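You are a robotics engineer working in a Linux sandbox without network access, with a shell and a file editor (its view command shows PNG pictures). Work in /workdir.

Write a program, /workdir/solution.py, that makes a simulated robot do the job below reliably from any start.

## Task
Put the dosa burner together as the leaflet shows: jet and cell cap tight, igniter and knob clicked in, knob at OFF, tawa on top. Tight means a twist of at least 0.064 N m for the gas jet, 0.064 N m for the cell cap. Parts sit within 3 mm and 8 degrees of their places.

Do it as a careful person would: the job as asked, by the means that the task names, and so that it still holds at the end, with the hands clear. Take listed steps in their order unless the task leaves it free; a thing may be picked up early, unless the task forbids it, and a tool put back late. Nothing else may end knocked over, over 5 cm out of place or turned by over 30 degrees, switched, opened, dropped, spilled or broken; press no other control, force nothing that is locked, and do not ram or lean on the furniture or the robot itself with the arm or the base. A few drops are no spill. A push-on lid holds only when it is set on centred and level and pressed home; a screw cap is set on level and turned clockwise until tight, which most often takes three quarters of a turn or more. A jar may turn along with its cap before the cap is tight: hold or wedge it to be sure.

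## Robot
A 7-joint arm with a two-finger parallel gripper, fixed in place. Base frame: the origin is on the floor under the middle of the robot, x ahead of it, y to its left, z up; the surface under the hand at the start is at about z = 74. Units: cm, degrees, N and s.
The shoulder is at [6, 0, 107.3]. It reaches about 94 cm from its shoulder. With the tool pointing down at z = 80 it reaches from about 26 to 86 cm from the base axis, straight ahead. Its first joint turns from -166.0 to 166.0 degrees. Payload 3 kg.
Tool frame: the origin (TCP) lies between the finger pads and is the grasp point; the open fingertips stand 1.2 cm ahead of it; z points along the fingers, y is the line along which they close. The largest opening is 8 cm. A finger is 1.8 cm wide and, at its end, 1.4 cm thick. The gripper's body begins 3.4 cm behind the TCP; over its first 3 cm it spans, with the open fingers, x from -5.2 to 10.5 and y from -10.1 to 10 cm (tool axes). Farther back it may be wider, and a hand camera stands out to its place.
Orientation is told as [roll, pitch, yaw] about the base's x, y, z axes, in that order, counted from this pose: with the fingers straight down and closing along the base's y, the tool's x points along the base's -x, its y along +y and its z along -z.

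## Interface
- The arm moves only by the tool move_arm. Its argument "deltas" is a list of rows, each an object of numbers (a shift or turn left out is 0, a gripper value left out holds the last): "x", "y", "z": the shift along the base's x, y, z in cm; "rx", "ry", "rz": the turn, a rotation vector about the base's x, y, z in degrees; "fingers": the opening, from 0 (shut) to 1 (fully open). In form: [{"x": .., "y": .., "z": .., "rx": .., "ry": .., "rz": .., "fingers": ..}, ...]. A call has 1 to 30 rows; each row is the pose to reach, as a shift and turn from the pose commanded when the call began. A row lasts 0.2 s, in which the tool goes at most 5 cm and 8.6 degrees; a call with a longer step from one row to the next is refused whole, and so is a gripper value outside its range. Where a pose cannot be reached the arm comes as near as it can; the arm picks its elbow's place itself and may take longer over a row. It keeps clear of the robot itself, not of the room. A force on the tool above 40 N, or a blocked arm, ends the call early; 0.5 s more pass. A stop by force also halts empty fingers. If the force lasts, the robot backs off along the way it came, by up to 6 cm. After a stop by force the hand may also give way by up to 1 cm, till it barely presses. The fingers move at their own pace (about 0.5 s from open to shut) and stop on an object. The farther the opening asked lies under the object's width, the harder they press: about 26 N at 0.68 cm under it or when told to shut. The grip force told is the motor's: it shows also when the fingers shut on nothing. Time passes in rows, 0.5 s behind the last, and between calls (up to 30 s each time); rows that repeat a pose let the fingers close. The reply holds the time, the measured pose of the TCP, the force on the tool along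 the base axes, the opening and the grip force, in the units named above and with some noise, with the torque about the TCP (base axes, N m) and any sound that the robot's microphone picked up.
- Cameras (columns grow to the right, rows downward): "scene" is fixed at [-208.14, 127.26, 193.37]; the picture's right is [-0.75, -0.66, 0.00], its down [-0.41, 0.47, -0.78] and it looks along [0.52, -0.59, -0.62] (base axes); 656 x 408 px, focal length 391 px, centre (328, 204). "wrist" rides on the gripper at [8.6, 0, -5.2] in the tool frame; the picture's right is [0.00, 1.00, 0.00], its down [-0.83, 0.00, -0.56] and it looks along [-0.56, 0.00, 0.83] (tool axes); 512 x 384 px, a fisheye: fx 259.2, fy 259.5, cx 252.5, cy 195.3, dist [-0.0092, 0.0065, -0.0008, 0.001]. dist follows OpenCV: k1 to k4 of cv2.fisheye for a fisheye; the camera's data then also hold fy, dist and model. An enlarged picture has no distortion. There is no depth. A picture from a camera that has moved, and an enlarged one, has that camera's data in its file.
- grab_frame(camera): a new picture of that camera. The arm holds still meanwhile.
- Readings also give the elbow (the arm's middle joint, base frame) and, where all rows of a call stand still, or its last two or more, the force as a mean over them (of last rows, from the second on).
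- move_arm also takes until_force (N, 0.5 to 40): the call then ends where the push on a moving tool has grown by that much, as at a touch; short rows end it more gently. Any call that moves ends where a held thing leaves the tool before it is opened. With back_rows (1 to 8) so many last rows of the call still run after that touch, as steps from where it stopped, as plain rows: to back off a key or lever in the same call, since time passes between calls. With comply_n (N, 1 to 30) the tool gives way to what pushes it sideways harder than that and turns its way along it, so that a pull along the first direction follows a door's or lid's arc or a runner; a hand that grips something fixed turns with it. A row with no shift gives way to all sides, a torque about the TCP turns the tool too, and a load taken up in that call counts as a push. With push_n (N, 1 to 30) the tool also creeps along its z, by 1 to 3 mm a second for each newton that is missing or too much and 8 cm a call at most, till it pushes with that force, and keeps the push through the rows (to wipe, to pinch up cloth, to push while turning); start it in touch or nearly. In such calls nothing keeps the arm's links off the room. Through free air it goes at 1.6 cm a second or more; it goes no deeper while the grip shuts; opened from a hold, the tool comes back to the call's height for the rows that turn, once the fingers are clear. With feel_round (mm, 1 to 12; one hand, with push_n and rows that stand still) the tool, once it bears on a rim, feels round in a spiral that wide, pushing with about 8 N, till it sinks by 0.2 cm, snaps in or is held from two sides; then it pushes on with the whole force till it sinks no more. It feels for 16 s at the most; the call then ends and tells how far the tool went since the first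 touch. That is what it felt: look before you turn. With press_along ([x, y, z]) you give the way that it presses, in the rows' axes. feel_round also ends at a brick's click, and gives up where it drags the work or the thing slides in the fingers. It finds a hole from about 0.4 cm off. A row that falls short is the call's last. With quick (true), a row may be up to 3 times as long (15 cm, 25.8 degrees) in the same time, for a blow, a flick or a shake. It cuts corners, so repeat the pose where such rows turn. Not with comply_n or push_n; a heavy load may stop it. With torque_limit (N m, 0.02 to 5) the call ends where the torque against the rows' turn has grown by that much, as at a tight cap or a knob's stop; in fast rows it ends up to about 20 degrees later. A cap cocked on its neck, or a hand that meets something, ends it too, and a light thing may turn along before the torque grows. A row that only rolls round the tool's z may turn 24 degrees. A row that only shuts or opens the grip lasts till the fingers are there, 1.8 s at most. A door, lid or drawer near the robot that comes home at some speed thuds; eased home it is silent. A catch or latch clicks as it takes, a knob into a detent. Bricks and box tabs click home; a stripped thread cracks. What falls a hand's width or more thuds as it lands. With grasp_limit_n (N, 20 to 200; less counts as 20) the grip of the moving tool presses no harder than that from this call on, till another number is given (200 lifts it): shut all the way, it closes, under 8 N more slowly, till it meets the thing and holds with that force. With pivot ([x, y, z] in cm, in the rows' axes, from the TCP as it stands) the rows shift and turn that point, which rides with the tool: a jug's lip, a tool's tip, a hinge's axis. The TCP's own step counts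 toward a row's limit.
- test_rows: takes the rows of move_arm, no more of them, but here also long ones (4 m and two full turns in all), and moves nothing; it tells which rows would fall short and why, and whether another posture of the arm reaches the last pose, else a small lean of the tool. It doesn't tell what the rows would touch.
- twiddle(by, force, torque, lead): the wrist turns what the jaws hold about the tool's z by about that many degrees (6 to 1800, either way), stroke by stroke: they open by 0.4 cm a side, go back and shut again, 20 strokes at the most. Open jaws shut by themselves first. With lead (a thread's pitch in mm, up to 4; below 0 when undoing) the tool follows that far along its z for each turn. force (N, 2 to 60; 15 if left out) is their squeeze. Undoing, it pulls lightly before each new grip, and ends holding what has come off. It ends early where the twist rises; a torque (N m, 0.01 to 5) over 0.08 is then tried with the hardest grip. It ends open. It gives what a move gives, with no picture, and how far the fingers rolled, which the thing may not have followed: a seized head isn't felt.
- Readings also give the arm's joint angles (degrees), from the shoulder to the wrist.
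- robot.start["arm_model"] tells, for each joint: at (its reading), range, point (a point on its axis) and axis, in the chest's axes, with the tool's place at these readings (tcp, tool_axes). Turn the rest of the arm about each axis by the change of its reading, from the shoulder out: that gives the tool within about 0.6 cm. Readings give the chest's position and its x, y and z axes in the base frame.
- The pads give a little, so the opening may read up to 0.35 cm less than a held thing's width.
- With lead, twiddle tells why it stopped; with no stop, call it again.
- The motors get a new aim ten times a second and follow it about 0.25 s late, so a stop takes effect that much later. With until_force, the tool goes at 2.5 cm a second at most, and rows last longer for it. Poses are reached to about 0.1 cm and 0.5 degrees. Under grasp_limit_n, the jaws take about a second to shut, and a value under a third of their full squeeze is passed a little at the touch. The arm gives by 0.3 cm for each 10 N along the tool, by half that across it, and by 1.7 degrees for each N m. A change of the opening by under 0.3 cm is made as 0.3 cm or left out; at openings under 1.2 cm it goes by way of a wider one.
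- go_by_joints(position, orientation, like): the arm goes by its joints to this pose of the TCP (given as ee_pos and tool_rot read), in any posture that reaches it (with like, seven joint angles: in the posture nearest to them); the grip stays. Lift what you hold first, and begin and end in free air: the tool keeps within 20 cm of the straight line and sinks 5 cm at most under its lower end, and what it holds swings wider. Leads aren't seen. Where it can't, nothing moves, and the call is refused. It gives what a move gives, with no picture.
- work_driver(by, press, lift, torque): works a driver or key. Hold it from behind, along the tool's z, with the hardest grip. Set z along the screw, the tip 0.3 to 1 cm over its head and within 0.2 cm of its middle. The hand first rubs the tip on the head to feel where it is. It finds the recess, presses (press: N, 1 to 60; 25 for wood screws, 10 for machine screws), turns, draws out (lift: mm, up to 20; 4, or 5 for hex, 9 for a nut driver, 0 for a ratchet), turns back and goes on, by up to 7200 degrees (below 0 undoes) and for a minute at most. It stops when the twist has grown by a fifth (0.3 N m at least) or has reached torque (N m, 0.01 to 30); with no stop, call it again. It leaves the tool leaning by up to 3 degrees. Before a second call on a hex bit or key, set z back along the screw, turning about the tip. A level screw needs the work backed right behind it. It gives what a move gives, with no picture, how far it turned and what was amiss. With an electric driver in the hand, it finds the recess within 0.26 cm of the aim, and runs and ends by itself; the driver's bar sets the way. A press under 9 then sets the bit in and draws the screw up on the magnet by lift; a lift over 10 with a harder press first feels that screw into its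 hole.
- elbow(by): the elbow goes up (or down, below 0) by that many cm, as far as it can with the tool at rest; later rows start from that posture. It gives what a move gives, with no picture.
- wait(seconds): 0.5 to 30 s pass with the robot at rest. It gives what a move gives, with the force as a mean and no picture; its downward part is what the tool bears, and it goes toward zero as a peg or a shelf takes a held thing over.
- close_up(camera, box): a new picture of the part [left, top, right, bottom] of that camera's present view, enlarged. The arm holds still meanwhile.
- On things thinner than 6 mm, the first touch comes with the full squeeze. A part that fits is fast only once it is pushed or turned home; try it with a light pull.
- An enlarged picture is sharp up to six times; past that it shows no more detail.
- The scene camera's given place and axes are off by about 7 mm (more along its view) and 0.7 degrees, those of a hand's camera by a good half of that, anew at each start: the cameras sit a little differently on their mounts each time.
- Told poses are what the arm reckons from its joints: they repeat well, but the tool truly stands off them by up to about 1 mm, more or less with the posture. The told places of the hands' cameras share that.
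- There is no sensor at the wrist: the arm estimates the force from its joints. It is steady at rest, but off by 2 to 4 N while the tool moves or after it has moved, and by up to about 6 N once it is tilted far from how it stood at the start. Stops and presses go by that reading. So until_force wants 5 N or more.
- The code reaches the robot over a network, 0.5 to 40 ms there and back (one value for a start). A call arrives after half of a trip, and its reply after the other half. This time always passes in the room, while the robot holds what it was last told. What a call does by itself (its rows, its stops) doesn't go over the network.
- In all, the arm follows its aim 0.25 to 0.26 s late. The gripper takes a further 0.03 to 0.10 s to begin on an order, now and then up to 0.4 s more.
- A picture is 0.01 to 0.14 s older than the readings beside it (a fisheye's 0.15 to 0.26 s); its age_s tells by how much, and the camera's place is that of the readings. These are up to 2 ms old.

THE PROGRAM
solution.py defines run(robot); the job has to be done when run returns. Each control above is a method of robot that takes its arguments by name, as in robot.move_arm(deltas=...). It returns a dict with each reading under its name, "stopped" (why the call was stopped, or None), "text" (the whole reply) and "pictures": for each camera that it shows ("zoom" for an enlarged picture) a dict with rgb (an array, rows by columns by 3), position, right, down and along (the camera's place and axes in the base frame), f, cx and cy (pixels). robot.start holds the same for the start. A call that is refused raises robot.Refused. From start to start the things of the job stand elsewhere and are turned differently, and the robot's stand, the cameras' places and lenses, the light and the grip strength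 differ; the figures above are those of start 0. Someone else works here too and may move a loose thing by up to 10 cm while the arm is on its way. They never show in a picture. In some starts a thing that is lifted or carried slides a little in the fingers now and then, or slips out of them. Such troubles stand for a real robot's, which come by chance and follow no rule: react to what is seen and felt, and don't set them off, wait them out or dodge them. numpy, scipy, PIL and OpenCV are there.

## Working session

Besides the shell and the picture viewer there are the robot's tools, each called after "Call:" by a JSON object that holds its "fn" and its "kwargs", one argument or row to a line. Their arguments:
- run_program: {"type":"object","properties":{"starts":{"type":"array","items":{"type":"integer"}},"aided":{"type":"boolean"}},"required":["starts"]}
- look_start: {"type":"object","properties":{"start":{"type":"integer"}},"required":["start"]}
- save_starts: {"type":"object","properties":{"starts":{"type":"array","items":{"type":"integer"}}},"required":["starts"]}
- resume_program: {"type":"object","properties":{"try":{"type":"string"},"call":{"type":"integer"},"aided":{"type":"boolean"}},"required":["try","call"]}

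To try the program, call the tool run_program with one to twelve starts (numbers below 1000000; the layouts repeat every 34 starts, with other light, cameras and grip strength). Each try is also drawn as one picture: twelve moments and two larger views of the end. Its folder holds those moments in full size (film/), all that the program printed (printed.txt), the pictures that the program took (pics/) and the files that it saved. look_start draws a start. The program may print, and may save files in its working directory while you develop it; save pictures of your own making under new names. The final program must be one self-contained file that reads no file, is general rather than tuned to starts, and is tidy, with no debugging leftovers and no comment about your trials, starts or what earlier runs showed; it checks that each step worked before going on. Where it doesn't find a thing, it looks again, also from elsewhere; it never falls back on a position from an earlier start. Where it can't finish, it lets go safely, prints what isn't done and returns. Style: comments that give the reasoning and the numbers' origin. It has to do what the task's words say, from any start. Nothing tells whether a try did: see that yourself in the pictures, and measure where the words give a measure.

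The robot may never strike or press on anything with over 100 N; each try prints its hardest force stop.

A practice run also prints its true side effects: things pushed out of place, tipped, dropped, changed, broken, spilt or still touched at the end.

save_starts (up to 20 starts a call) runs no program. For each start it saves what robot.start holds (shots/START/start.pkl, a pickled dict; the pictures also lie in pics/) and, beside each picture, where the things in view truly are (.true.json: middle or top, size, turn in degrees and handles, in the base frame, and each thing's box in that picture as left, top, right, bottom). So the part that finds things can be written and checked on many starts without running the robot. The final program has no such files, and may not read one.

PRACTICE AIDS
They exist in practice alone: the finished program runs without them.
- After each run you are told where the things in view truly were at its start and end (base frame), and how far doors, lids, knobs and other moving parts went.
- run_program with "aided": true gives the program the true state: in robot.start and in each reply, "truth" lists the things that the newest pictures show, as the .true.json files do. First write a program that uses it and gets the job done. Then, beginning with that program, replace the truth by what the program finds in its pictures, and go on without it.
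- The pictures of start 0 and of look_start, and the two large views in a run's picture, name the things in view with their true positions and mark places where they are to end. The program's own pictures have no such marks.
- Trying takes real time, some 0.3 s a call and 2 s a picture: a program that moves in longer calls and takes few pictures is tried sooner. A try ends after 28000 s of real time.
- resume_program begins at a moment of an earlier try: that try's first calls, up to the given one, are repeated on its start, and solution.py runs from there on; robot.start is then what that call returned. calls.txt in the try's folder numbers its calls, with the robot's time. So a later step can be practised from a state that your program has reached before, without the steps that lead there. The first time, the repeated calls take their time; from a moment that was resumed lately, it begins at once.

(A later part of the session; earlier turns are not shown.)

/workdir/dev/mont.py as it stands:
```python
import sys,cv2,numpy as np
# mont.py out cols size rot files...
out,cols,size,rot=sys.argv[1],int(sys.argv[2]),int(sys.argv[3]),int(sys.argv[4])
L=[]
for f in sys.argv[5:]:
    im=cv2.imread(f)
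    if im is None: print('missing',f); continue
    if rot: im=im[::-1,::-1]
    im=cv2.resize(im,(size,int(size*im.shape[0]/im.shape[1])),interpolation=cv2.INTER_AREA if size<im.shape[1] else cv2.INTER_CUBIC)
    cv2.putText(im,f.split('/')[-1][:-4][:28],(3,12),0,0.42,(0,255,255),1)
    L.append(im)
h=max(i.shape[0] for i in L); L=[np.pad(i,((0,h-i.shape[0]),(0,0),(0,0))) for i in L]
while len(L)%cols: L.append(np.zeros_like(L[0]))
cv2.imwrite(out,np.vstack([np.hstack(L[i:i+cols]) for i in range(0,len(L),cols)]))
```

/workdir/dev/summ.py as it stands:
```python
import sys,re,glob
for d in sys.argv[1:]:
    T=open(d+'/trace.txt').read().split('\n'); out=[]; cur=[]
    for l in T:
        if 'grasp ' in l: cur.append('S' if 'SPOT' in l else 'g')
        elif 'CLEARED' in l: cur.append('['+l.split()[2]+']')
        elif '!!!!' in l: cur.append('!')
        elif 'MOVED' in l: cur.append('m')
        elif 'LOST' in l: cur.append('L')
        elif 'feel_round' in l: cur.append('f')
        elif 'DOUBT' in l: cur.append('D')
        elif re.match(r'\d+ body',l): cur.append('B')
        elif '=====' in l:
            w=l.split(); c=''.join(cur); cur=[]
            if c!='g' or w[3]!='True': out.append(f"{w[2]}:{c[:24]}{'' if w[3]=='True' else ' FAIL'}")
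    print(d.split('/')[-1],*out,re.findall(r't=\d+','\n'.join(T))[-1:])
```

Call:
{"fn": "run_program", "kwargs": {
  "starts": [200,201,202,203,204,205,206,207,208,209,210,211]
}}

```text
start 200: the program ran to its end; ended at 978 s after 565 calls; force stops 0; side effects: none; picture: runs/053_start200/film.png
truly, at the start (base frame, cm): steel burner body middle [49.4, 31.6, 78.7], turned -42.0 degrees; drip pan middle [14.2, 51.3, 75.7], turned 12.0 degrees; burner cup middle [38.2, 48.5, 76.3], turned -45.0 degrees; flame ring middle [32.1, 42.4, 75.8], turned -45.0 degrees; burner top middle [28.1, 35.4, 75.7], turned 88.0 degrees; round pan stand middle [32.7, 64.5, 78.0], turned -45.0 degrees; igniter cell middle [75.4, 2.9, 77.5], turned -42.0 degrees; black iron tawa middle [73.0, 14.5, 77.4], turned -132.0 degrees; spark igniter middle [48.7, 56.9, 75.6], turned -115.0 degrees; gas knob middle [69.8, -2.2, 76.2], turned -42.0 degrees; cell cap middle [58.0, 9.8, 75.9], turned -42.0 degrees; parts board middle [72.7, 14.1, 75.1], turned -42.0 degrees
truly, at the end (base frame, cm): steel burner body middle [49.3, 31.5, 78.7], turned -43.0 degrees; drip pan middle [50.3, 32.5, 81.9], turned -43.0 degrees; round pan stand middle [50.3, 32.5, 84.2], turned -133.0 degrees; black iron tawa middle [51.2, 26.0, 89.6], turned -81.0 degrees; gas knob middle [47.2, 18.6, 82.7], turned -43.0 degrees; cell cap middle [36.6, 28.4, 82.1], turned -87.0 degrees
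the burner is assembled

start 201: the program ran to its end; ended at 931 s after 535 calls; force stops 0; side effects: none; picture: runs/053_start201/film.png
truly, at the start (base frame, cm): steel burner body middle [46.0, 50.3, 78.7], turned -45.0 degrees; drip pan middle [7.9, 68.8, 75.7], turned 149.0 degrees; burner cup middle [33.9, 65.2, 76.3], turned -45.0 degrees; flame ring middle [27.8, 59.1, 75.8], turned -45.0 degrees; burner top middle [19.0, 54.9, 75.7], turned 0.0 degrees; round pan stand middle [28.3, 81.1, 78.0], turned -45.0 degrees; igniter cell middle [67.1, 20.9, 77.5], turned -45.0 degrees; black iron tawa middle [65.4, 32.6, 77.4], turned -135.0 degrees; gas jet middle [19.3, 63.0, 75.7], turned -69.0 degrees; spark igniter middle [42.1, 68.4, 75.6], turned -141.0 degrees; gas knob middle [61.3, 16.1, 76.2], turned -45.0 degrees; cell cap middle [50.1, 28.6, 75.9], turned -45.0 degrees
truly, at the end (base frame, cm): steel burner body middle [45.9, 50.0, 78.7], turned -45.0 degrees; drip pan middle [46.9, 51.0, 81.9], turned -45.0 degrees; round pan stand middle [46.9, 50.9, 84.2], turned -45.0 degrees; black iron tawa middle [47.7, 44.4, 89.6], turned -84.0 degrees; gas knob middle [43.3, 37.2, 82.7], turned -45.0 degrees; cell cap middle [33.1, 47.3, 82.1], turned -114.0 degrees; parts board middle [64.9, 32.2, 75.1], turned -45.0 degrees
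the burner is assembled

start 202: the program ran to its end; ended at 965 s after 599 calls; force stops 0; side effects: none; picture: runs/053_start202/film.png
truly, at the start (base frame, cm): steel burner body middle [57.0, 40.3, 78.7], turned -48.0 degrees; drip pan middle [21.4, 62.3, 75.7], turned 21.0 degrees; burner cup middle [43.2, 56.5, 76.3], turned -52.0 degrees; flame ring middle [36.4, 51.2, 75.8], turned -52.0 degrees; burner top middle [27.5, 47.5, 75.7], turned -90.0 degrees; round pan stand middle [39.8, 73.0, 78.0], turned -52.0 degrees; black iron tawa middle [80.2, 22.5, 77.4], turned -134.0 degrees; gas jet middle [38.4, 59.0, 75.7], turned -52.0 degrees; spark igniter middle [52.3, 58.9, 75.6], turned -137.0 degrees; parts board middle [35.6, 63.4, 75.1], turned -52.0 degrees
truly, at the end (base frame, cm): steel burner body middle [56.8, 40.2, 78.7], turned -48.0 degrees; drip pan middle [57.9, 41.1, 81.9], turned -48.0 degrees; round pan stand middle [57.9, 41.2, 84.2], turned -138.0 degrees; black iron tawa middle [58.3, 34.5, 89.6], turned -87.0 degrees; gas knob middle [53.6, 27.5, 82.7], turned -49.0 degrees; cell cap middle [43.9, 38.2, 82.1], turned -92.0 degrees
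igniter: the pose is out of reach
top: the arm stopped on its way: stopped in row 4: the held thing left the tool; the commanded pose is now the measured one
the burner is assembled

start 203: the program ran to its end; ended at 953 s after 538 calls; force stops 1, the hardest at 40 N; side effects: none; picture: runs/053_start203/film.png
truly, at the start (base frame, cm): steel burner body middle [68.1, 3.4, 78.7], turned -91.0 degrees; drip pan middle [55.8, 42.2, 75.7], turned 30.0 degrees; burner cup middle [71.3, 22.3, 76.3], turned -90.0 degrees; flame ring middle [62.7, 22.3, 75.8], turned -90.0 degrees; burner top middle [52.3, 24.6, 75.7], turned 62.0 degrees; round pan stand middle [78.7, 37.5, 78.0], turned -90.0 degrees; igniter cell middle [62.1, -33.0, 77.5], turned -89.0 degrees; black iron tawa middle [69.0, -23.3, 77.4], turned -179.0 degrees; gas jet middle [62.0, 29.0, 75.7], turned 149.0 degrees; gas knob middle [54.6, -32.4, 76.2], turned -89.0 degrees; cell cap middle [55.3, -15.6, 75.9], turned -89.0 degrees
truly, at the end (base frame, cm): steel burner body middle [67.8, 3.2, 78.7], turned -90.0 degrees; drip pan middle [69.2, 3.1, 81.9], turned -88.0 degrees; round pan stand middle [69.1, 3.0, 84.2], turned -91.0 degrees; black iron tawa middle [64.9, -2.0, 89.6], turned -129.0 degrees; gas knob middle [56.8, -4.0, 82.7], turned -91.0 degrees; cell cap middle [56.9, 10.4, 82.1], turned -119.0 degrees
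the burner is assembled

start 204: the program ran to its end; ended at 914 s after 537 calls; force stops 0; side effects: none; picture: runs/053_start204/film.png
truly, at the start (base frame, cm): steel burner body middle [49.6, 39.7, 78.7], turned -45.0 degrees; drip pan middle [14.9, 59.9, 75.7], turned -131.0 degrees; burner cup middle [38.5, 57.0, 76.3], turned -46.0 degrees; flame ring middle [32.4, 51.0, 75.8], turned -46.0 degrees; burner top middle [29.7, 43.3, 75.7], turned 43.0 degrees; round pan stand middle [33.2, 73.1, 78.0], turned -46.0 degrees; igniter cell middle [74.2, 8.6, 77.5], turned -40.0 degrees; black iron tawa middle [71.5, 20.2, 77.4], turned -130.0 degrees; gas jet middle [29.1, 55.0, 75.7], turned -41.0 degrees; spark igniter middle [44.4, 67.2, 75.6], turned 65.0 degrees; gas knob middle [68.9, 3.3, 76.2], turned -40.0 degrees; cell cap middle [56.6, 14.9, 75.9], turned -40.0 degrees
truly, at the end (base frame, cm): steel burner body middle [49.5, 39.5, 78.7], turned -45.0 degrees; drip pan middle [50.5, 40.4, 81.9], turned -43.0 degrees; round pan stand middle [50.5, 40.5, 84.2], turned -136.0 degrees; black iron tawa middle [51.2, 33.8, 89.6], turned -84.0 degrees; gas knob middle [46.9, 26.7, 82.7], turned -44.0 degrees; cell cap middle [36.7, 36.9, 82.1], turned 28.0 degrees
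the burner is assembled

start 205: the program ran to its end; ended at 909 s after 533 calls; force stops 0; side effects: none; picture: runs/053_start205/film.png
truly, at the start (base frame, cm): steel burner body middle [50.6, 40.6, 78.7], turned -43.0 degrees; drip pan middle [14.8, 60.2, 75.7], turned 161.0 degrees; burner cup middle [40.7, 56.7, 76.3], turned -178.0 degrees; flame ring middle [32.1, 49.5, 75.8], turned -45.0 degrees; burner top middle [22.8, 45.1, 75.7], turned 0.0 degrees; round pan stand middle [32.7, 71.6, 78.0], turned -45.0 degrees; igniter cell middle [73.1, 10.6, 77.5], turned -47.0 degrees; black iron tawa middle [71.8, 22.4, 77.4], turned -137.0 degrees; gas jet middle [27.8, 52.5, 75.7], turned 118.0 degrees; spark igniter middle [45.7, 65.8, 75.6], turned 123.0 degrees; gas knob middle [67.2, 6.0, 76.2], turned -47.0 degrees; cell cap middle [56.4, 19.0, 75.9], turned -47.0 degrees; parts board middle [29.7, 61.5, 75.1], turned -45.0 degrees
truly, at the end (base frame, cm): steel burner body middle [50.6, 40.6, 78.7], turned -43.0 degrees; round pan stand middle [51.5, 41.6, 84.2], turned -133.0 degrees; black iron tawa middle [52.5, 35.0, 89.6], turned -82.0 degrees; gas knob middle [48.4, 27.7, 82.7], turned -42.0 degrees; cell cap middle [37.9, 37.5, 82.1], turned -89.0 degrees
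the burner is assembled

start 206: the program ran to its end; ended at 934 s after 565 calls; force stops 0; side effects: none; picture: runs/053_start206/film.png
truly, at the start (base frame, cm): steel burner body middle [42.2, 45.9, 78.7], turned -46.0 degrees; drip pan middle [10.6, 69.6, 75.7], turned -55.0 degrees; burner cup middle [29.4, 63.2, 76.3], turned -55.0 degrees; flame ring middle [22.3, 59.6, 75.8], turned 135.0 degrees; burner top middle [16.0, 53.5, 75.7], turned -55.0 degrees; round pan stand middle [26.8, 79.9, 78.0], turned -55.0 degrees; igniter cell middle [66.3, 18.7, 77.5], turned -45.0 degrees; black iron tawa middle [64.7, 30.5, 77.4], turned -135.0 degrees; gas jet middle [24.6, 66.0, 75.7], turned -55.0 degrees; spark igniter middle [35.6, 70.5, 75.6], turned 81.0 degrees; gas knob middle [60.5, 13.9, 76.2], turned -45.0 degrees; cell cap middle [49.4, 26.5, 75.9], turned -45.0 degrees; parts board middle [64.2, 30.1, 75.1], turned -45.0 degrees
truly, at the end (base frame, cm): steel burner body middle [42.2, 45.8, 78.7], turned -47.0 degrees; drip pan middle [43.2, 46.8, 81.9], turned -46.0 degrees; round pan stand middle [43.1, 46.8, 84.2], turned -46.0 degrees; black iron tawa middle [43.7, 40.1, 89.6], turned -85.0 degrees; gas knob middle [39.2, 33.0, 82.7], turned -47.0 degrees; cell cap middle [29.3, 43.5, 82.1], turned -81.0 degrees
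truly, parts that move: dosa box inner wall turns from 90 (shut) to 0 (open) degrees: -0 at the start, -0 to -0 on the way, -0 at the end
top: the arm stopped on its way: stopped in row 4: the held thing left the tool; the commanded pose is now the measured one
the burner is assembled

start 207: the program ran to its end; ended at 2007 s after 1065 calls; force stops 0; side effects: none; picture: runs/053_start207/film.png
truly, at the start (base frame, cm): steel burner body middle [44.3, 41.5, 78.7], turned -47.0 degrees; drip pan middle [13.4, 62.1, 75.7], turned -45.0 degrees; burner cup middle [33.0, 59.2, 76.3], turned -45.0 degrees; flame ring middle [24.4, 55.1, 75.8], turned -122.0 degrees; burner top middle [18.4, 49.0, 75.7], turned -68.0 degrees; round pan stand middle [27.5, 75.2, 78.0], turned -45.0 degrees; igniter cell middle [67.6, 12.9, 77.5], turned -47.0 degrees; black iron tawa middle [66.2, 24.7, 77.4], turned -137.0 degrees; gas jet middle [27.9, 61.1, 75.7], turned -45.0 degrees; spark igniter middle [37.4, 65.0, 75.6], turned 98.0 degrees; gas knob middle [61.7, 8.3, 76.2], turned -47.0 degrees; cell cap middle [50.9, 21.2, 75.9], turned -47.0 degrees
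truly, at the end (base frame, cm): steel burner body middle [44.4, 41.4, 78.7], turned -47.0 degrees; drip pan middle [45.4, 42.4, 81.9], turned -46.0 degrees; burner cup middle [45.4, 42.4, 83.1], turned -99.0 degrees; flame ring middle [45.5, 42.4, 84.6], turned 143.0 degrees; burner top middle [45.5, 42.4, 85.5], turned 145.0 degrees; round pan stand middle [8.4, 61.9, 77.9], turned -44.0 degrees; igniter cell middle [67.6, 12.9, 77.5], turned -47.0 degrees; black iron tawa middle [66.2, 24.7, 77.4], turned -137.0 degrees; gas jet middle [45.4, 42.4, 83.5], turned -125.0 degrees; spark igniter middle [48.5, 45.3, 83.0], turned 75.0 degrees; gas knob middle [61.7, 8.3, 76.2], turned -47.0 degrees; cell cap middle [50.9, 21.2, 75.9], turned -47.0 degrees; parts board middle [65.8, 24.3, 75.1], turned -47.0 degrees
ring: the arm stopped on its way: stopped in row 10: the held thing left the tool; the commanded pose is now the measured one
top: the arm stopped on its way: stopped in row 6: the held thing left the tool; the commanded pose is now the measured one
top: it is nowhere to be seen
top: it is nowhere to be seen
not done: top, cell, cap, knob, stand, tawa

start 208: the program ran to its end; ended at 2492 s after 1018 calls; force stops 0; side effects: none; picture: runs/053_start208/film.png
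truly, at the start (base frame, cm): steel burner body middle [37.4, 42.6, 78.7], turned -48.0 degrees; drip pan middle [5.9, 62.8, 75.7], turned -44.0 degrees; burner cup middle [25.6, 60.3, 76.3], turned -44.0 degrees; flame ring middle [19.7, 54.1, 75.8], turned -44.0 degrees; burner top middle [12.1, 50.9, 75.7], turned -107.0 degrees; round pan stand middle [19.7, 76.1, 78.0], turned -44.0 degrees; igniter cell middle [63.7, 12.2, 77.5], turned -49.0 degrees; black iron tawa middle [62.9, 24.0, 77.4], turned -139.0 degrees; gas jet middle [20.4, 62.1, 75.7], turned -44.0 degrees; spark igniter middle [29.2, 68.5, 75.6], turned -109.0 degrees; gas knob middle [57.5, 7.9, 76.2], turned -49.0 degrees; cell cap middle [47.3, 21.2, 75.9], turned -49.0 degrees
truly, at the end (base frame, cm): steel burner body middle [37.4, 42.4, 78.7], turned -48.0 degrees; drip pan middle [38.4, 43.4, 81.9], turned -48.0 degrees; round pan stand middle [18.7, 81.0, 78.0], turned -47.0 degrees; black iron tawa middle [62.9, 24.0, 77.4], turned -139.0 degrees; parts board middle [17.0, 66.0, 75.1], turned -44.0 degrees
knob: the fingers shut to 0.0 cm, not 3.5
knob: the hand cannot get at it
knob: the hand cannot get at it
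knob: the hand cannot get at it
knob: the fingers shut to 0.0 cm, not 3.5
knob: the fingers shut to 0.0 cm, not 3.5
knob: the fingers shut to 0.0 cm, not 3.5
knob: the fingers shut to 0.0 cm, not 3.5
knob: the hand cannot get at it
knob: the hand cannot get at it
knob: the hand cannot get at it
knob: the hand cannot get at it
not done: knob, stand, tawa

start 209: the program ran to its end; ended at 966 s after 555 calls; force stops 0; side effects: none; picture: runs/053_start209/film.png
truly, at the start (base frame, cm): steel burner body middle [54.4, 36.8, 78.7], turned -42.0 degrees; drip pan middle [23.0, 59.3, 75.7], turned -37.0 degrees; burner cup middle [45.3, 55.6, 76.3], turned -45.0 degrees; flame ring middle [39.2, 49.5, 75.8], turned -45.0 degrees; burner top middle [32.3, 39.9, 75.7], turned -19.0 degrees; round pan stand middle [39.7, 71.6, 78.0], turned -45.0 degrees; igniter cell middle [80.0, 10.6, 77.5], turned -46.0 degrees; black iron tawa middle [78.6, 22.4, 77.4], turned -136.0 degrees; gas jet middle [36.2, 56.6, 75.7], turned 92.0 degrees; spark igniter middle [49.6, 64.2, 75.6], turned 52.0 degrees; cell cap middle [63.2, 18.7, 75.9], turned -46.0 degrees; parts board middle [36.8, 61.5, 75.1], turned -45.0 degrees
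truly, at the end (base frame, cm): steel burner body middle [54.4, 36.8, 78.7], turned -42.0 degrees; drip pan middle [55.3, 37.8, 81.9], turned -40.0 degrees; black iron tawa middle [56.4, 31.3, 89.6], turned -81.0 degrees; gas knob middle [52.5, 23.8, 82.7], turned -42.0 degrees; cell cap middle [41.8, 33.4, 82.1], turned -125.0 degrees
pan: the arm stopped on its way: stopped in row 1: the held thing left the tool; the commanded pose is now the measured one
the burner is assembled

start 210: the program ran to its end; ended at 1045 s after 603 calls; force stops 0; side effects: none; picture: runs/053_start210/film.png
truly, at the start (base frame, cm): steel burner body middle [50.6, 47.4, 78.7], turned -41.0 degrees; drip pan middle [15.4, 65.5, 75.7], turned -59.0 degrees; burner cup middle [37.4, 64.0, 76.3], turned -41.0 degrees; flame ring middle [31.8, 57.5, 75.8], turned -41.0 degrees; burner top middle [25.6, 49.4, 75.7], turned -50.0 degrees; round pan stand middle [30.8, 79.6, 78.0], turned -41.0 degrees; igniter cell middle [73.5, 15.3, 77.5], turned -43.0 degrees; black iron tawa middle [71.5, 27.0, 77.4], turned -133.0 degrees; gas jet middle [32.1, 65.6, 75.7], turned -41.0 degrees; spark igniter middle [42.8, 75.1, 75.6], turned -116.0 degrees; gas knob middle [67.8, 10.3, 76.2], turned -43.0 degrees; cell cap middle [56.3, 22.6, 75.9], turned -43.0 degrees
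truly, at the end (base frame, cm): steel burner body middle [50.4, 47.3, 78.7], turned -41.0 degrees; drip pan middle [51.3, 48.4, 81.9], turned -41.0 degrees; round pan stand middle [51.3, 48.4, 84.2], turned -131.0 degrees; black iron tawa middle [52.6, 41.8, 89.6], turned -80.0 degrees; gas knob middle [48.7, 34.4, 82.7], turned -41.0 degrees; cell cap middle [37.8, 43.8, 82.1], turned 26.0 degrees
pan: the arm stopped on its way: stopped in row 7: the held thing left the tool; the commanded pose is now the measured one
ring: the arm stopped on its way: stopped in row 4: the held thing left the tool; the commanded pose is now the measured one
the burner is assembled

start 211: the program ran to its end; ended at 944 s after 534 calls; force stops 0; side effects: none; picture: runs/053_start211/film.png
truly, at the start (base frame, cm): steel burner body middle [48.5, 36.9, 78.7], turned -45.0 degrees; drip pan middle [13.0, 57.6, 75.7], turned 111.0 degrees; burner cup middle [37.5, 55.4, 76.3], turned -43.0 degrees; flame ring middle [31.6, 49.1, 75.8], turned -43.0 degrees; burner top middle [25.4, 39.8, 75.7], turned -128.0 degrees; round pan stand middle [31.5, 71.2, 78.0], turned -43.0 degrees; igniter cell middle [75.0, 9.4, 77.5], turned -39.0 degrees; black iron tawa middle [72.2, 20.9, 77.4], turned -129.0 degrees; gas knob middle [69.7, 4.1, 76.2], turned -39.0 degrees; cell cap middle [57.3, 15.5, 75.9], turned -39.0 degrees; parts board middle [71.8, 20.5, 75.1], turned -39.0 degrees
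truly, at the end (base frame, cm): steel burner body middle [48.4, 36.7, 78.7], turned -44.0 degrees; drip pan middle [49.4, 37.7, 81.9], turned -45.0 degrees; round pan stand middle [49.4, 37.8, 84.2], turned -134.0 degrees; black iron tawa middle [50.3, 31.2, 89.6], turned -83.0 degrees; gas knob middle [46.0, 23.9, 82.7], turned -44.0 degrees; cell cap middle [35.6, 33.9, 82.1], turned -89.0 degrees
the burner is assembled
```

```bash
cd /workdir && python3 dev/summ.py runs/053_*; grep -n "" runs/053_start207/trace.txt | sed -n '/===== cup/,$p' | cut -c1-190 | head -90
```

```text
053_start200 jet:Bg igniter:Sg knob:gf tawa:gg ['t=978']
053_start201 jet:BSg knob:gf ['t=931']
053_start202 jet:BSg igniter:g!g top:g!Lg ['t=965']
053_start203 jet:Bg igniter:Sgf cell:gf knob:gfB ['t=953']
053_start204 jet:Bg pan:gf igniter:Sg knob:gf ['t=914']
053_start205 jet:Bg igniter:Sgf knob:gf ['t=909']
053_start206 jet:Bg igniter:Sg top:g!Lg knob:gf ['t=934']
053_start207 jet:Bg igniter:[stand]Sg ring:g!Lg ['t=608']
053_start208 jet:Bg igniter:Sg ['t=751']
053_start209 jet:Bg pan:g!Lg igniter:Sg cell:gf ['t=966']
053_start210 jet:Bg pan:g!Lg igniter:Sgf ring:g!Lg knob:gf ['t=1045']
053_start211 jet:Bg igniter:Sg cap:gB knob:gf ['t=944']
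49:282 ===== cup True t=466
50:289 exam ring [-23.65  -6.59  -6.25] tilt 0.9 yaw 166.7 m 0.39 w 5.0  twist 3 cpu 21 
51:      grasp 5.8 (0, 0) askew [0. 0. 0.] twist 19 lean 0 open 7.2 cost 0.0 room 2.24 sunk 0.00 seat cpu 0
52:292 look2 ring [-0.    0.    0.03] m 0.36
53:      301 move_arm {} [34.64, 48.9, 88.11] [-0.4, -1.7, -1.2] thud stopped in row 10: the held thing left the tool; the commanded pose is now the measured on
54:301 !!!! ring: the arm stopped on its way: stopped in row 10: the held thing left the tool; the commanded pose is now the measured one
55:302 LOST ring [-12.09  -3.44   4.96]
56:306 spots ring 0.22[-16.5  -4.5  -6.3]0 0.05[-18.1  -4.1  -3.3]90 0.05[-18.3  -7.7  -3.3]90 0.04[2.5 0.6 3. ]90  cpu 7
57:314 exam ring [-16.51  -4.45  -6.26] tilt 0.3 yaw -73.2 m 0.42 w 5.3  twist 3 cpu 17 
58:323 exam ring [-16.49  -4.43  -6.3 ] tilt 1.3 yaw -73.1 m 0.41 w 5.2  twist 3 cpu 17 
59:      grasp 5.8 (15, 180) askew [0. 0. 0.] twist 61 lean 15 open 7.2 cost 0.0 room 1.80 sunk 0.00 seat cpu 0
60:329 look2 ring [ 0.07 -0.01  0.04] m 0.34
61:341 inhand ring  [-0.02  0.   -0.02] [-0.12  0.24 -0.34] m 0.23 w 5.86
62:345   lower True [0.05 0.02 2.44] tilt 0.2 yaw -150.0 twist 1 lean 15
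63:356 exam ring [0.05 0.08 2.49] tilt 0.6 yaw -150.0 m 0.42 w 5.4  twist 3 cpu 2 SEATED
64:356 ===== ring True t=608
65:363 exam top [-23.33 -15.15  -6.22] tilt 0.3 yaw 46.7 m 0.48 w 4.9  twist 3 cpu 1 
66:      grasp 4.1 (0, 0) askew [0. 0. 0.] twist 24 lean 0 open 5.5 cost 0.0 room 2.60 sunk 0.00 seat cpu 0
67:366 look2 top [-0.01 -0.02  0.05] m 0.30
68:      375 move_arm {} [18.54, 48.96, 88.63] [0.5, -1.7, -0.9]  stopped in row 6: the held thing left the tool; the commanded pose is now the measured one
69:375 !!!! top: the arm stopped on its way: stopped in row 6: the held thing left the tool; the commanded pose is now the measured one
70:376 LOST top [-23.14 -15.12   5.65]
71:380 spots top 0.27[-27.2 -10.9  -4.7]180 0.07[ -7.2 -11.9   2.1]90 0.05[-52.  -17.   -7.2]0 0.04[-41.8  -5.4  -6.3]0  cpu 3
72:387 exam top [-27.26 -10.85  -4.74] tilt 178.4 yaw 106.8 m 0.34 w 4.8  twist 3 cpu 13 
73:394 exam top [-27.26 -10.83  -4.75] tilt 178.4 yaw -133.5 m 0.35 w 4.9  twist 3 cpu 13 
74:      grasp 4.1 (135, 0) askew [0. 0. 0.] twist -97 lean 45 open 5.5 cost 0.0 room 1.99 sunk 0.00 SPOT cpu 1
75:409 look2 top [-0.01 -0.06  0.04] m 0.58
76:422   lower True [  0.3  -13.03   2.05] tilt 90.2 yaw -69.1 twist 16 lean 45
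77:      427 go_by_joints [66.2, -15.8, -10.2, 152.5, 109.0, 4.0, -116.3] -> [60.4, -18.5, -7.1, 111.9, 72.2, 25.5, -77.3]
78:      428 go_by_joints [60.4, -18.5, -7.1, 111.9, 72.2, 25.5, -77.3] -> [53.6, -21.3, -3.1, 106.5, 36.6, 46.7, -38.9]
79:      429 go_by_joints [53.6, -21.3, -3.1, 106.5, 36.6, 46.7, -38.9] -> [46.1, -24.2, 1.6, 136.3, 0.6, 67.7, -0.4]
80:436 exam top [ -0.02 -13.05   2.12] tilt 89.7 yaw -68.9 m 0.23 w 3.1  twist 4 cpu 9 
81:436 LOST top [  0.3  -13.03   2.05]
82:439 spots top 0.08[ 33.2 -19.7  -5.1]90 0.07[ 27.5 -19.9  -5.2]90 0.07[23.1  0.6 -6.3]0 0.06[ -2.5 -14.8  -0. ]0  cpu 5
83:446 exam top [ 33.85 -22.31  -4.68] tilt 63.5 yaw -88.5 m 0.14 w 1.1  twist 4 cpu 6 
84:446 LOST top [ 33.15 -19.75  -5.13]
85:446 LOST top [  0.3  -13.03   2.05]
86:453 exam top [ 28.38 -22.6   -4.53] tilt 63.0 yaw -88.5 m 0.10 w 0.8  twist 4 cpu 6 
87:453 LOST top [ 27.5  -19.94  -5.17]
88:453 LOST top [  0.3  -13.03   2.05]
89:457 spots top 0.10[32.5  8.5 -6.3]0 0.09[22.6  6.9 -6.3]0 0.09[26.9  2.4 -6.3]0 0.07[29.1 15.5 -4.1]90  cpu 4
90:464   MOVED cell [35.79 -5.22 -5.57] tilt 90.0 yaw -131.1 -> [36.85 -4.14 -6.3 ] tilt 0.0 yaw 46.7 
91:464 exam top [34.03  8.78 -2.8 ] tilt 80.0 yaw 83.8 m 0.12 w 0.6  twist 2 cpu 6 
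92:464 LOST top [32.49  8.53 -6.26]
93:464 LOST top [  0.3  -13.03   2.05]
94:471 exam top [20.39  7.51 -3.71] tilt 115.9 yaw 127.4 m 0.12 w 0.4  twist 3 cpu 6 
95:471 LOST top [22.62  6.87 -6.25]
96:471 LOST top [  0.3  -13.03   2.05]
97:475 spots top 0.15[ -0.2 -13.2   2.1]90 0.11[ 46.3 -21.1  -5.2]90 0.08[ 43.9 -23.7  -5.7]180 0.07[24.6  4.3 -4.2]90  cpu 3
98:482 exam top [ -0.04 -12.99   2.06] tilt 89.7 yaw -68.9 m 0.22 w 2.9  twist 4 cpu 8 
99:482 LOST top [ -0.23 -13.2    2.11]
100:482 LOST top [  0.3  -13.03   2.05]
101:489 exam top [ 45.84 -23.68  -7.07] tilt 8.0 yaw 167.0 m 0.16 w 1.2  twist 3 cpu 6 
102:489 LOST top [ 46.29 -21.11  -5.18]
103:489 LOST top [  0.3  -13.03   2.05]
104:492 spots top 0.17[  0.  -13.1   2. ]90 0.10[12.6 -6.6  2.1]90 0.10[32.8  8.4 -6.2]0 0.08[21.4  5.5 -4.2]90  cpu 4
105:499 exam top [12.58 -6.54  1.92] tilt 88.6 yaw 3.2 m 0.16 w 1.3  twist 3 cpu 9 
106:499 LOST top [12.61 -6.59  2.11]
107:499 LOST top [  0.3  -13.03   2.05]
108:506 exam top [19.55  6.47 -3.76] tilt 116.2 yaw 147.0 m 0.12 w 0.5  twist 3 cpu 7 
109:506 LOST top [21.4   5.55 -4.15]
110:506 LOST top [  0.3  -13.03   2.05]
111:510 spots top 0.25[  0.1 -13.    2.1]90 0.09[29.3  5.2 -6.2]0 0.08[25.6  1.3 -4.1]90 0.08[21.6  9.  -4.2]90  cpu 4
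112:517 exam top [27.8   5.23 -4.69] tilt 62.9 yaw -113.7 m 0.12 w 0.5  twist 3 cpu 7 
113:517 LOST top [29.26  5.23 -6.25]
114:517 LOST top [  0.3  -13.03   2.05]
115:524 exam top [26.33  0.1  -5.31] tilt 44.3 yaw -3.8 m 0.15 w 0.9  twist 3 cpu 7 
116:524 LOST top [25.62  1.3  -4.14]
117:524 LOST top [  0.3  -13.03   2.05]
118:528 spots top 0.13[ -1.  -12.4   2.1]90 0.13[ -5.9 -21.8  -5.1]90 0.11[ -6.1 -21.7  -5.2]90 0.07[19.5 15.1 -6.2]0  cpu 4
119:535 exam top [ -6.05 -21.5   -5.26] tilt 91.7 yaw 92.1 m 0.08 w 0.6  twist 4 cpu 7 
120:535 LOST top [ -5.86 -21.8   -5.12]
121:535 LOST top [  0.3  -13.03   2.05]
122:542 exam top [ -6.72 -23.8   -5.79] tilt 63.7 yaw 125.9 m 0.10 w 0.7  twist 5 cpu 8 
123:542 LOST top [ -6.06 -21.66  -5.17]
124:542 LOST top [  0.3  -13.03   2.05]
125:545 spots top 0.17[ -0.9 -11.3   2. ]90 0.14[ -4.8 -12.2   1.6]180 0.13[ 26.1 -27.8  -5.1]90 0.07[29.3 16.6 -4.1]90  cpu 3
126:552 exam top [ -0.03 -13.01   2.07] tilt 89.4 yaw -68.8 m 0.23 w 3.1  twist 4 cpu 10 
127:552 LOST top [ -0.86 -11.34   2.04]
128:552 LOST top [  0.3  -13.03   2.05]
129:559 exam top [ -4.13 -14.03   2.09] tilt 91.0 yaw -68.9 m 0.21 w 2.2  twist 4 cpu 8 
130:559 LOST top [ -4.84 -12.23   1.58]
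131:559 LOST top [  0.3  -13.03   2.05]
132:562 spots top 0.12[ -0.2 -11.6   2.1]90 0.10[-47.2  -6.7  -5.2]90 0.08[-46.1 -19.5  -5.1]90 0.06[-36.7  -7.2  -4.2]90  cpu 4
133:569 exam top [-46.87  -7.49  -5.33] tilt 79.5 yaw 47.1 m 0.30 w 1.8  twist 2 cpu 8 
134:569 LOST top [-47.19  -6.73  -5.16]
135:569 LOST top [  0.3  -13.03   2.05]
136:576 exam top [-45.21 -19.84  -3.53] tilt 121.3 yaw 44.7 m 0.22 w 2.0  twist -89 cpu 10 
137:576 LOST top [-46.1  -19.48  -5.14]
138:576 LOST top [  0.3  -13.03   2.05]
```

```bash
cd /workdir && grep -n -i "force" runs/053_start203/log.txt | grep -v until_force | grep -i stopped | cut -c1-500 | head; echo; grep -n "" runs/053_start208/trace.txt | sed -n '/===== cell/,$p' | cut -c1-190 | head -60
```

```text
76:76 twiddle   {'by': 360, 'force': 15, 'torque': 0.1, 'lead': 1.0} => time: 214.0 | ee_pos: [69.49, 3.38, 84.17] | tool_rot: [1.2, 1.0, 13.2] | contact_force: [-0.6, 0.6, -1.0] | mean force: [-0.67, 0.68, -0.96] | width: 2.48 | fingers rolled: 314.0 | strokes: 5 | stopped: the twist at the wrist rose to the torque asked for [-0.8, 33.4, 3.9, 106.7, -1.8, 41.2, -9.3]
192:192 move_arm 5  {'push_n': 9, 'feel_round': 2, 'press_along': [0, 0, -1]} => time: 358.8 | ee_pos: [74.57, 2.26, 84.02] | tool_rot: [0.4, 47.2, -52.3] | contact_force: [0.5, 1.9, 2.8] | mean force: [0.71, 1.26, 6.44] | width: 1.05 | the tool went since the first touch: [0.24, -0.18, -0.8] | stopped in row 5: it sank and bears again, or is held from two sides; the commanded pose is now the measured one [-6.1, 70.2, -4.4, 42.7, 35.8, 103.2, 40.3]
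355:355 move_arm 5  {'push_n': 9, 'feel_round': 2, 'press_along': [0, 0, -1]} => time: 608.4 | ee_pos: [57.27, 10.79, 83.14] | tool_rot: [-0.3, -0.3, 14.2] | contact_force: [-0.6, 0.9, 0.7] | mean force: [-0.2, 0.57, 7.22] | width: 1.33 | the tool went since the first touch: [0.14, 0.03, -3.36] | stops so far: 1, the hardest at 40 N | stopped in row 5: it sank and bears again, or is held from two sides; the commanded pose is now the measured one [12.8, 20.0, -0.9, 132.7, 0.1, 27.0, -2.3]
396:396 twiddle   {'by': 360, 'force': 15, 'torque': 0.1, 'lead': 1.5} => time: 757.4 | ee_pos: [57.22, 10.7, 82.79] | tool_rot: [-1.0, 0.7, 21.8] | contact_force: [0.5, 0.2, 0.0] | mean force: [0.5, 0.09, 0.09] | width: 4.39 | stops so far: 1, the hardest at 40 N | fingers rolled: 323.0 | strokes: 5 | stopped: the twist at the wrist rose to the torque asked for [18.1, 20.7, -5.8, 132.2, 2.0, 27.7, -11.0]
432:432 move_arm 5  {'push_n': 9, 'feel_round': 2, 'press_along': [0, 0, -1]} => time: 807.4 | ee_pos: [56.82, -3.93, 84.11] | tool_rot: [-0.3, 0.0, -0.8] | contact_force: [-4.4, -3.5, 2.3] | mean force: [-1.42, 0.34, 7.28] | width: 1.12 | the tool went since the first touch: [-0.26, -0.2, 0.04] | stops so far: 1, the hardest at 40 N | stopped in row 5: it sank and bears again, or is held from two sides; the commanded pose is now the measured one [3.9, 17.3, -7.8, 135.5, 4.2, 27.5, -6.4]

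65:356 ===== cell True t=616
66:363 exam cap [22.39 -8.41 -6.14] tilt 0.8 yaw 47.9 m 0.45 w 5.9  twist 4 cpu 1 
67:      grasp 2.7 (0, 0) askew [0. 0. 0.] twist 66 lean 0 open 4.1 cost 0.0 room 1.54 sunk 0.00 seat cpu 0
68:366 look2 cap [0.02 0.   0.08] m 0.37
69:378 inhand cap  [-0.04 -0.02 -0.03] [-0.04  0.18  0.  ] m 0.50 w 2.71
70:382   lower True [ -7.19 -12.35   0.46] tilt 0.1 yaw 22.3 twist 2 lean 0
71:      383 twiddle 360.0 83.13 None 
72:      384 twiddle 360.0 83.02 None 
73:      385 twiddle 314.0 82.91 the twist at the wrist rose to the torque asked for 
74:      body  [0. 0.] 0.17 n 32
75:394 exam cap [ -7.18 -12.47   0.1 ] tilt 0.9 yaw 0.3 m 0.35 w 4.7  twist 4 cpu 2 SEATED
76:394 ===== cap True t=751
77:401 exam knob [-33.66  15.96  -4.41] tilt 114.0 yaw -104.9 m 0.19 w 2.1  twist 49 cpu 24 
78:401 LOST knob [-34.01  18.45  -7.28]
79:404 spots knob 0.11[-43.1   2.   -4.5]90 0.11[-34.1  14.7  -4.5]90 0.11[-44.2  13.5  -4.5]90 0.08[-44.3   8.3  -4.5]90  cpu 4
80:411 exam knob [-43.26   2.1   -4.45] tilt 98.5 yaw -138.3 m 0.27 w 2.6  twist 2 cpu 21 
81:411 LOST knob [-43.14   2.04  -4.46]
82:411 LOST knob [-34.01  18.45  -7.28]
83:419 exam knob [-34.76  16.1   -3.35] tilt 100.9 yaw -100.6 m 0.30 w 3.9  twist 131 cpu 25 
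84:      blocker stand cpu 0
85:432 exam stand [-36.76   8.07  -6.24] tilt 0.3 yaw 94.1 m 0.48 w 8.9  twist 3 cpu 1 
86:435 look2 stand [0.   0.01 0.01] m 0.53
87:446   lower True [-39.58 -10.31  -6.23] tilt 0.3 yaw 93.8 twist -1 lean 0
88:449 CLEARED stand [-39.58 -10.31  -6.23] tilt 0.3 yaw 93.8
89:457 exam knob [-34.63  14.56  -2.67] tilt 43.1 yaw -96.7 m 0.06 w 0.4  twist 2 cpu 15 
90:457 LOST knob [-34.76  16.1   -3.35]
91:460 spots knob 0.24[-49.   -8.1  -5.4]90 0.14[-46.2  -5.7  -5.5]90 0.08[-41.7  -1.5  -4.5]90 0.06[-38.   -3.   -4.5]90  cpu 5
92:467 exam knob [-47.07  -7.    -4.53] tilt 118.4 yaw 152.2 m 0.30 w 3.0  twist 2 cpu 24 
93:467 LOST knob [-49.02  -8.09  -5.44]
94:467 LOST knob [-34.76  16.1   -3.35]
95:475 exam knob [-45.27  -4.59  -5.32] tilt 112.4 yaw -51.9 m 0.21 w 2.4  twist 133 cpu 24 
96:475 LOST knob [-46.22  -5.7   -5.47]
97:475 LOST knob [-34.76  16.1   -3.35]
98:479 spots knob 0.21[-48.3  -6.4  -5.5]90 0.13[-47.4 -16.3  -7.2]0 0.11[-48.5  -6.3  -5.5]90 0.10[-47.6 -18.1  -5.5]90  cpu 13
99:486 exam knob [-46.84  -5.81  -5.37] tilt 91.3 yaw 141.0 m 0.21 w 2.5  twist 2 cpu 22 
100:486 LOST knob [-48.31  -6.41  -5.47]
101:486 LOST knob [-34.76  16.1   -3.35]
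102:493 exam knob [-45.74 -14.96  -5.34] tilt 96.4 yaw 31.9 m 0.26 w 2.8  twist -43 cpu 23 
103:493 LOST knob [-47.4  -16.26  -7.24]
104:493 LOST knob [-34.76  16.1   -3.35]
105:496 spots knob 0.21[-46.7  -5.9  -5.5]90 0.15[-45.8 -16.6  -5.5]90 0.10[-36.1  -3.6  -4.5]90 0.09[-39.8  -1.9  -4.5]90  cpu 4
106:503 exam knob [-45.1  -15.61  -4.34] tilt 97.0 yaw 29.8 m 0.24 w 2.5  twist -43 cpu 25 
107:503 LOST knob [-45.81 -16.63  -5.46]
108:503 LOST knob [-34.76  16.1   -3.35]
109:510 exam knob [-35.72  -2.66  -5.01] tilt 119.0 yaw 65.5 m 0.26 w 2.8  twist -89 cpu 26 
110:510 LOST knob [-36.07  -3.59  -4.47]
111:510 LOST knob [-34.76  16.1   -3.35]
112:513 spots knob 0.26[-47.7 -15.2  -5.4]90 0.20[-46.9  -5.2  -5.5]90 0.11[-39.3  -4.1  -4.5]90 0.10[3.2 3.3 1.8]90  cpu 14
113:521 exam knob [-46.8  -13.38  -4.47] tilt 96.8 yaw 28.0 m 0.20 w 2.2  twist 133 cpu 27 
114:521 LOST knob [-47.73 -15.16  -5.45]
115:521 LOST knob [-34.76  16.1   -3.35]
116:529 exam knob [-38.61  -3.14  -4.96] tilt 59.0 yaw -94.6 m 0.35 w 4.3  twist -42 cpu 24 
117:      536 test_rows {'x': 21.01, 'y': -36.5, 'z': -3.82, 'rx': 49.96, 'ry': 46.8, 'rz': -164.02} would fall short: row 12 (row 12: the arm would meet the robot's body; short by 8.0 cm an
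118:      537 test_rows {'x': 21.04, 'y': -36.52, 'z': -3.82, 'rx': 44.79, 'ry': 48.25, 'rz': -157.12} would fall short: row 12 (row 12: the arm would meet the robot's body; short by 2.7 cm 
119:      551 test_rows {'x': 21.01, 'y': -36.5, 'z': -3.82, 'rx': 49.96, 'ry': 46.8, 'rz': -164.02} would fall short: row 12 (row 12: the arm would meet the robot's body; short by 8.0 cm an
120:      552 test_rows {'x': 21.04, 'y': -36.52, 'z': -3.82, 'rx': 44.79, 'ry': 48.25, 'rz': -157.12} would fall short: row 12 (row 12: the arm would meet the robot's body; short by 2.7 cm 
121:      558 test_rows {'x': 21.01, 'y': -36.51, 'z': -3.95, 'rx': 49.96, 'ry': 46.8, 'rz': -164.02} would fall short: row 11, 12 (row 11: the arm would meet the robot's body; short by 0.0 
122:      559 test_rows {'x': 21.03, 'y': -36.53, 'z': -3.95, 'rx': 44.79, 'ry': 48.25, 'rz': -157.12} would fall short: row 12 (row 12: the arm would meet the robot's body; short by 2.9 cm 
123:      560 test_rows {'x': 21.05, 'y': -36.55, 'z': -3.95, 'rx': 39.83, 'ry': 49.41, 'rz': -150.11} would fall short: row 11 (row 11: joint 1 at its end (1 is at the shoulder); short by 1
124:      grasp 3.5 (45, 0) askew [0. 0. 0.] twist -48 lean 14 open 4.9 cost 0.5 room 0.30 sunk 0.00 SPOT cpu 1
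```

```bash
cd /workdir && head -22 runs/053_start208/trace.txt | cut -c1-330; echo; grep -v -E "LOST|spots" runs/053_start207/trace.txt | tail -32 | cut -c1-170; echo; grep -n "stops so far" runs/053_start203/log.txt | head -1 | cut -c1-700
```

```text
34 body True (array([38.4 , 43.51, 81.25]), -47.7) [ 0.05 -0.09  0.08 -0.36 -0.25 -0.32] [ 0.04 -0.07]
41 survey ring[-20.  -7.] cup[-21.   2.] top[-23. -15.] jet[-26.  -1.] igniter[-24.   8.] cell[40. -3.] cap[22. -9.] stand[-37.   8.] tawa[31. 11.] pan[-36. -11.] knob[-34.  18.] MISSING set() boards [30.84  4.29] -1.6 [-30.84  -0.86] 4.2 cpu 31
48 exam igniter [-24.     8.51  -5.69] tilt 89.0 yaw -61.6 m 0.66 w 7.4  twist 2 cpu 1 
55 exam jet [-25.91  -0.86  -6.21] tilt 0.4 yaw 47.9 m 0.33 w 3.5  twist 3 cpu 7 
      grasp 1.5 (0, 0) askew [0. 0. 0.] twist 57 lean 0 open 2.9 cost 0.0 room 0.80 sunk 0.00 seat cpu 0
58 look2 jet [-0.    0.01  0.02] m 0.31
69 inhand jet  [-0.06 -0.05  0.18] [0.08 1.13 0.01] m 0.46 w 1.44
73   lower True [ 0.03 -0.1   1.85] tilt 0.3 yaw -29.9 twist 3 lean 1
      74 twiddle 360.0 84.7 None 
      75 twiddle 360.0 84.58 None 
      76 twiddle 324.0 84.49 the twist at the wrist rose to the torque asked for 
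      body  [ 0.09 -0.12] 0.55 n 498
84 exam jet [-0.   -0.05  1.62] tilt 0.9 yaw 47.8 m 0.46 w 5.0  twist 3 cpu 1 SEATED
84 ===== jet True t=223
91 exam pan [-36.21 -11.09  -6.24] tilt 0.3 yaw 4.5 m 0.37 w 6.6  twist 3 cpu 28 
      grasp 5.7 (0, 0) askew [0. 0. 0.] twist -25 lean 0 open 7.1 cost 0.0 room 3.00 sunk 0.00 seat cpu 0
94 look2 pan [0.   0.   0.02] m 0.33
106 inhand pan  [-0.06 -0.03 -0.03] [0.15 0.29 0.23] m 0.23 w 5.64
110   lower True [0.01 0.01 0.  ] tilt 0.2 yaw 0.2 twist 7 lean 0
121 exam pan [ 0.01  0.03 -0.03] tilt 0.3 yaw 1.1 m 0.35 w 6.0  twist 3 cpu 2 SEATED
121 ===== pan True t=294
128 exam igniter [-24.01   8.53  -5.57] tilt 89.6 yaw -61.6 m 0.67 w 7.5  twist 2 cpu 1 

866 exam top [17.73  9.01 -5.01] tilt 3.1 yaw 46.8 m 0.12 w 0.8  twist 2 cpu 11 
876 exam top [ 48.86 -20.81  -5.76] tilt 175.9 yaw -133.3 m 0.12 w 1.2  twist 3 cpu 6 
883 exam top [ 52.15 -19.25  -3.67] tilt 99.4 yaw 90.3 m 0.17 w 1.1  twist -42 cpu 6 
894 exam top [-44.79 -16.7   -4.33] tilt 65.9 yaw 47.2 m 0.19 w 1.6  twist 89 cpu 10 
901 exam top [-37.75  -6.28  -4.75] tilt 85.1 yaw -104.2 m 0.23 w 2.1  twist 46 cpu 10 
913 exam top [25.9   1.21 -5.22] tilt 46.2 yaw 171.2 m 0.13 w 0.7  twist 2 cpu 8 
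920 exam top [22.1   1.6  -4.72] tilt 62.2 yaw 143.5 m 0.15 w 1.0  twist 3 cpu 8 
931 exam top [-45.1  -11.79  -4.25] tilt 66.2 yaw -12.0 m 0.12 w 1.2  twist 3 cpu 10 
938 exam top [-45.17 -16.58  -3.4 ] tilt 122.9 yaw 141.8 m 0.33 w 1.7  twist 3 cpu 10 
938 !!!! top: it is nowhere to be seen
950 exam top [22.36 -0.33 -4.16] tilt 89.7 yaw -90.0 m 0.13 w 1.0  twist 2 cpu 8 
957 exam top [ 31.94 -22.5   -4.47] tilt 63.4 yaw -88.4 m 0.14 w 1.2  twist 4 cpu 7 
      959 go_by_joints [118.7, 23.8, -109.7, 137.9, 28.4, 54.2, -17.5] -> [83.1, 8.0, -73.6, 102.2, 19.3, 58.9, -12.1]
      960 go_by_joints [83.1, 8.0, -73.6, 102.2, 19.3, 58.9, -12.1] -> [44.8, -7.8, -34.7, 101.6, 9.8, 63.6, -6.2]
      961 go_by_joints [44.8, -7.8, -34.7, 101.6, 9.8, 63.6, -6.2] -> [10.6, -24.0, 0.2, 136.0, 0.2, 67.9, -0.2]
971 exam top [-42.26  -6.58  -4.83] tilt 57.1 yaw -75.3 m 0.17 w 1.3  twist 3 cpu 10 
980 exam top [20.35  7.64 -3.83] tilt 116.3 yaw 127.1 m 0.11 w 0.4  twist 2 cpu 8 
991 exam top [ -0.02 -13.01   2.05] tilt 89.7 yaw -68.8 m 0.28 w 3.7  twist 3 cpu 14 
      1012 test_rows {'x': 0.74, 'y': -4.21, 'z': -8.35, 'rx': 38.0, 'ry': 53.08, 'rz': -156.0} would fall short: row 11, 12 (row 11: joint 6, 7 at its end (1 is at the s
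      grasp 4.1 (60, 0) askew [0. 0. 0.] twist 16 lean 30 open 5.5 cost 0.0 room 1.55 sunk 0.00 SPOT cpu 1
1015 look2 top [-0.05 -0.02  0.  ] m 0.36
1028   lower True [  0.03 -12.47   0.46] tilt 14.9 yaw -105.7 twist -0 lean 45
      1033 go_by_joints [-66.7, 55.5, 103.4, 157.1, -112.8, 36.8, 73.9] -> [-29.9, 31.0, 71.2, 114.9, -76.9, 48.9, 49.6]
      1034 go_by_joints [-29.9, 31.0, 71.2, 114.9, -76.9, 48.9, 49.6] -> [9.5, 2.5, 34.8, 108.0, -37.4, 57.5, 24.2]
      1035 go_by_joints [9.5, 2.5, 34.8, 108.0, -37.4, 57.5, 24.2] -> [46.9, -24.2, 1.4, 136.1, 0.3, 68.0, -0.2]
1043 exam top [ -0.01 -12.41  -0.06] tilt 0.2 yaw 46.7 m 0.39 w 4.0  twist 4 cpu 11 
      grasp 4.1 (0, 0) askew [0. 0. 0.] twist -3 lean 0 open 5.5 cost 0.0 room 1.58 sunk 0.00 seat cpu 0
1046 look2 top [-0.01 -0.   -0.04] m 0.33
1057 inhand top  [-0.01  0.   -0.  ] [-0.02  0.04  0.  ] m 0.32 w 4.13
1061   lower True [-0.03 -0.01  3.75] tilt 0.1 yaw 52.3 twist 3 lean 0
1065 !!!! not done: top, cell, cap, knob, stand, tawa
real 2975.9907863140106 cpu 864.65923535

317:317 move_arm 9 {'z': -1.4} {'until_force': 6.0} => time: 545.8 | ee_pos: [69.48, 3.4, 86.62] | tool_rot: [0.0, -0.3, 1.2] | contact_force: [-1.2, 1.6, 0.8] | width: 4.11 | stops so far: 1, the hardest at 40 N | stopped in row 8: the force on the tool passed its limit at 40 N (the readings are from after the stop); the commanded pose is now the measured one [9.6, 30.3, -6.9, 108.2, 5.3, 41.5, -1.5]
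```

```bash
cd /workdir && ls runs/053_start208 | head -20; python3 dev/mont.py dev/m.png 3 512 0 $(ls runs/053_start208/d0*_over_all.jpg | head -2) $(ls runs/053_start208/d0*_exam_knob.jpg | head -2) runs/053_start207/d436_exam_top.jpg runs/053_start207/d482_exam_top.jpg
```

```text
calls.txt
d038_over_all.jpg
d038_over_all.pkl
d041_over_all.jpg
d041_over_all.pkl
d048_exam_igniter.jpg
d048_exam_igniter.pkl
d055_exam_jet.jpg
d055_exam_jet.pkl
d058_look2_jet.jpg
d058_look2_jet.pkl
d069_in_jet.jpg
d069_in_jet.pkl
d084_exam_jet.jpg
d084_exam_jet.pkl
d091_exam_pan.jpg
d091_exam_pan.pkl
d094_look2_pan.jpg
d094_look2_pan.pkl
d1008_exam_knob.jpgls: cannot access 'runs/053_start208/d0*_exam_knob.jpg': No such file or directory
```

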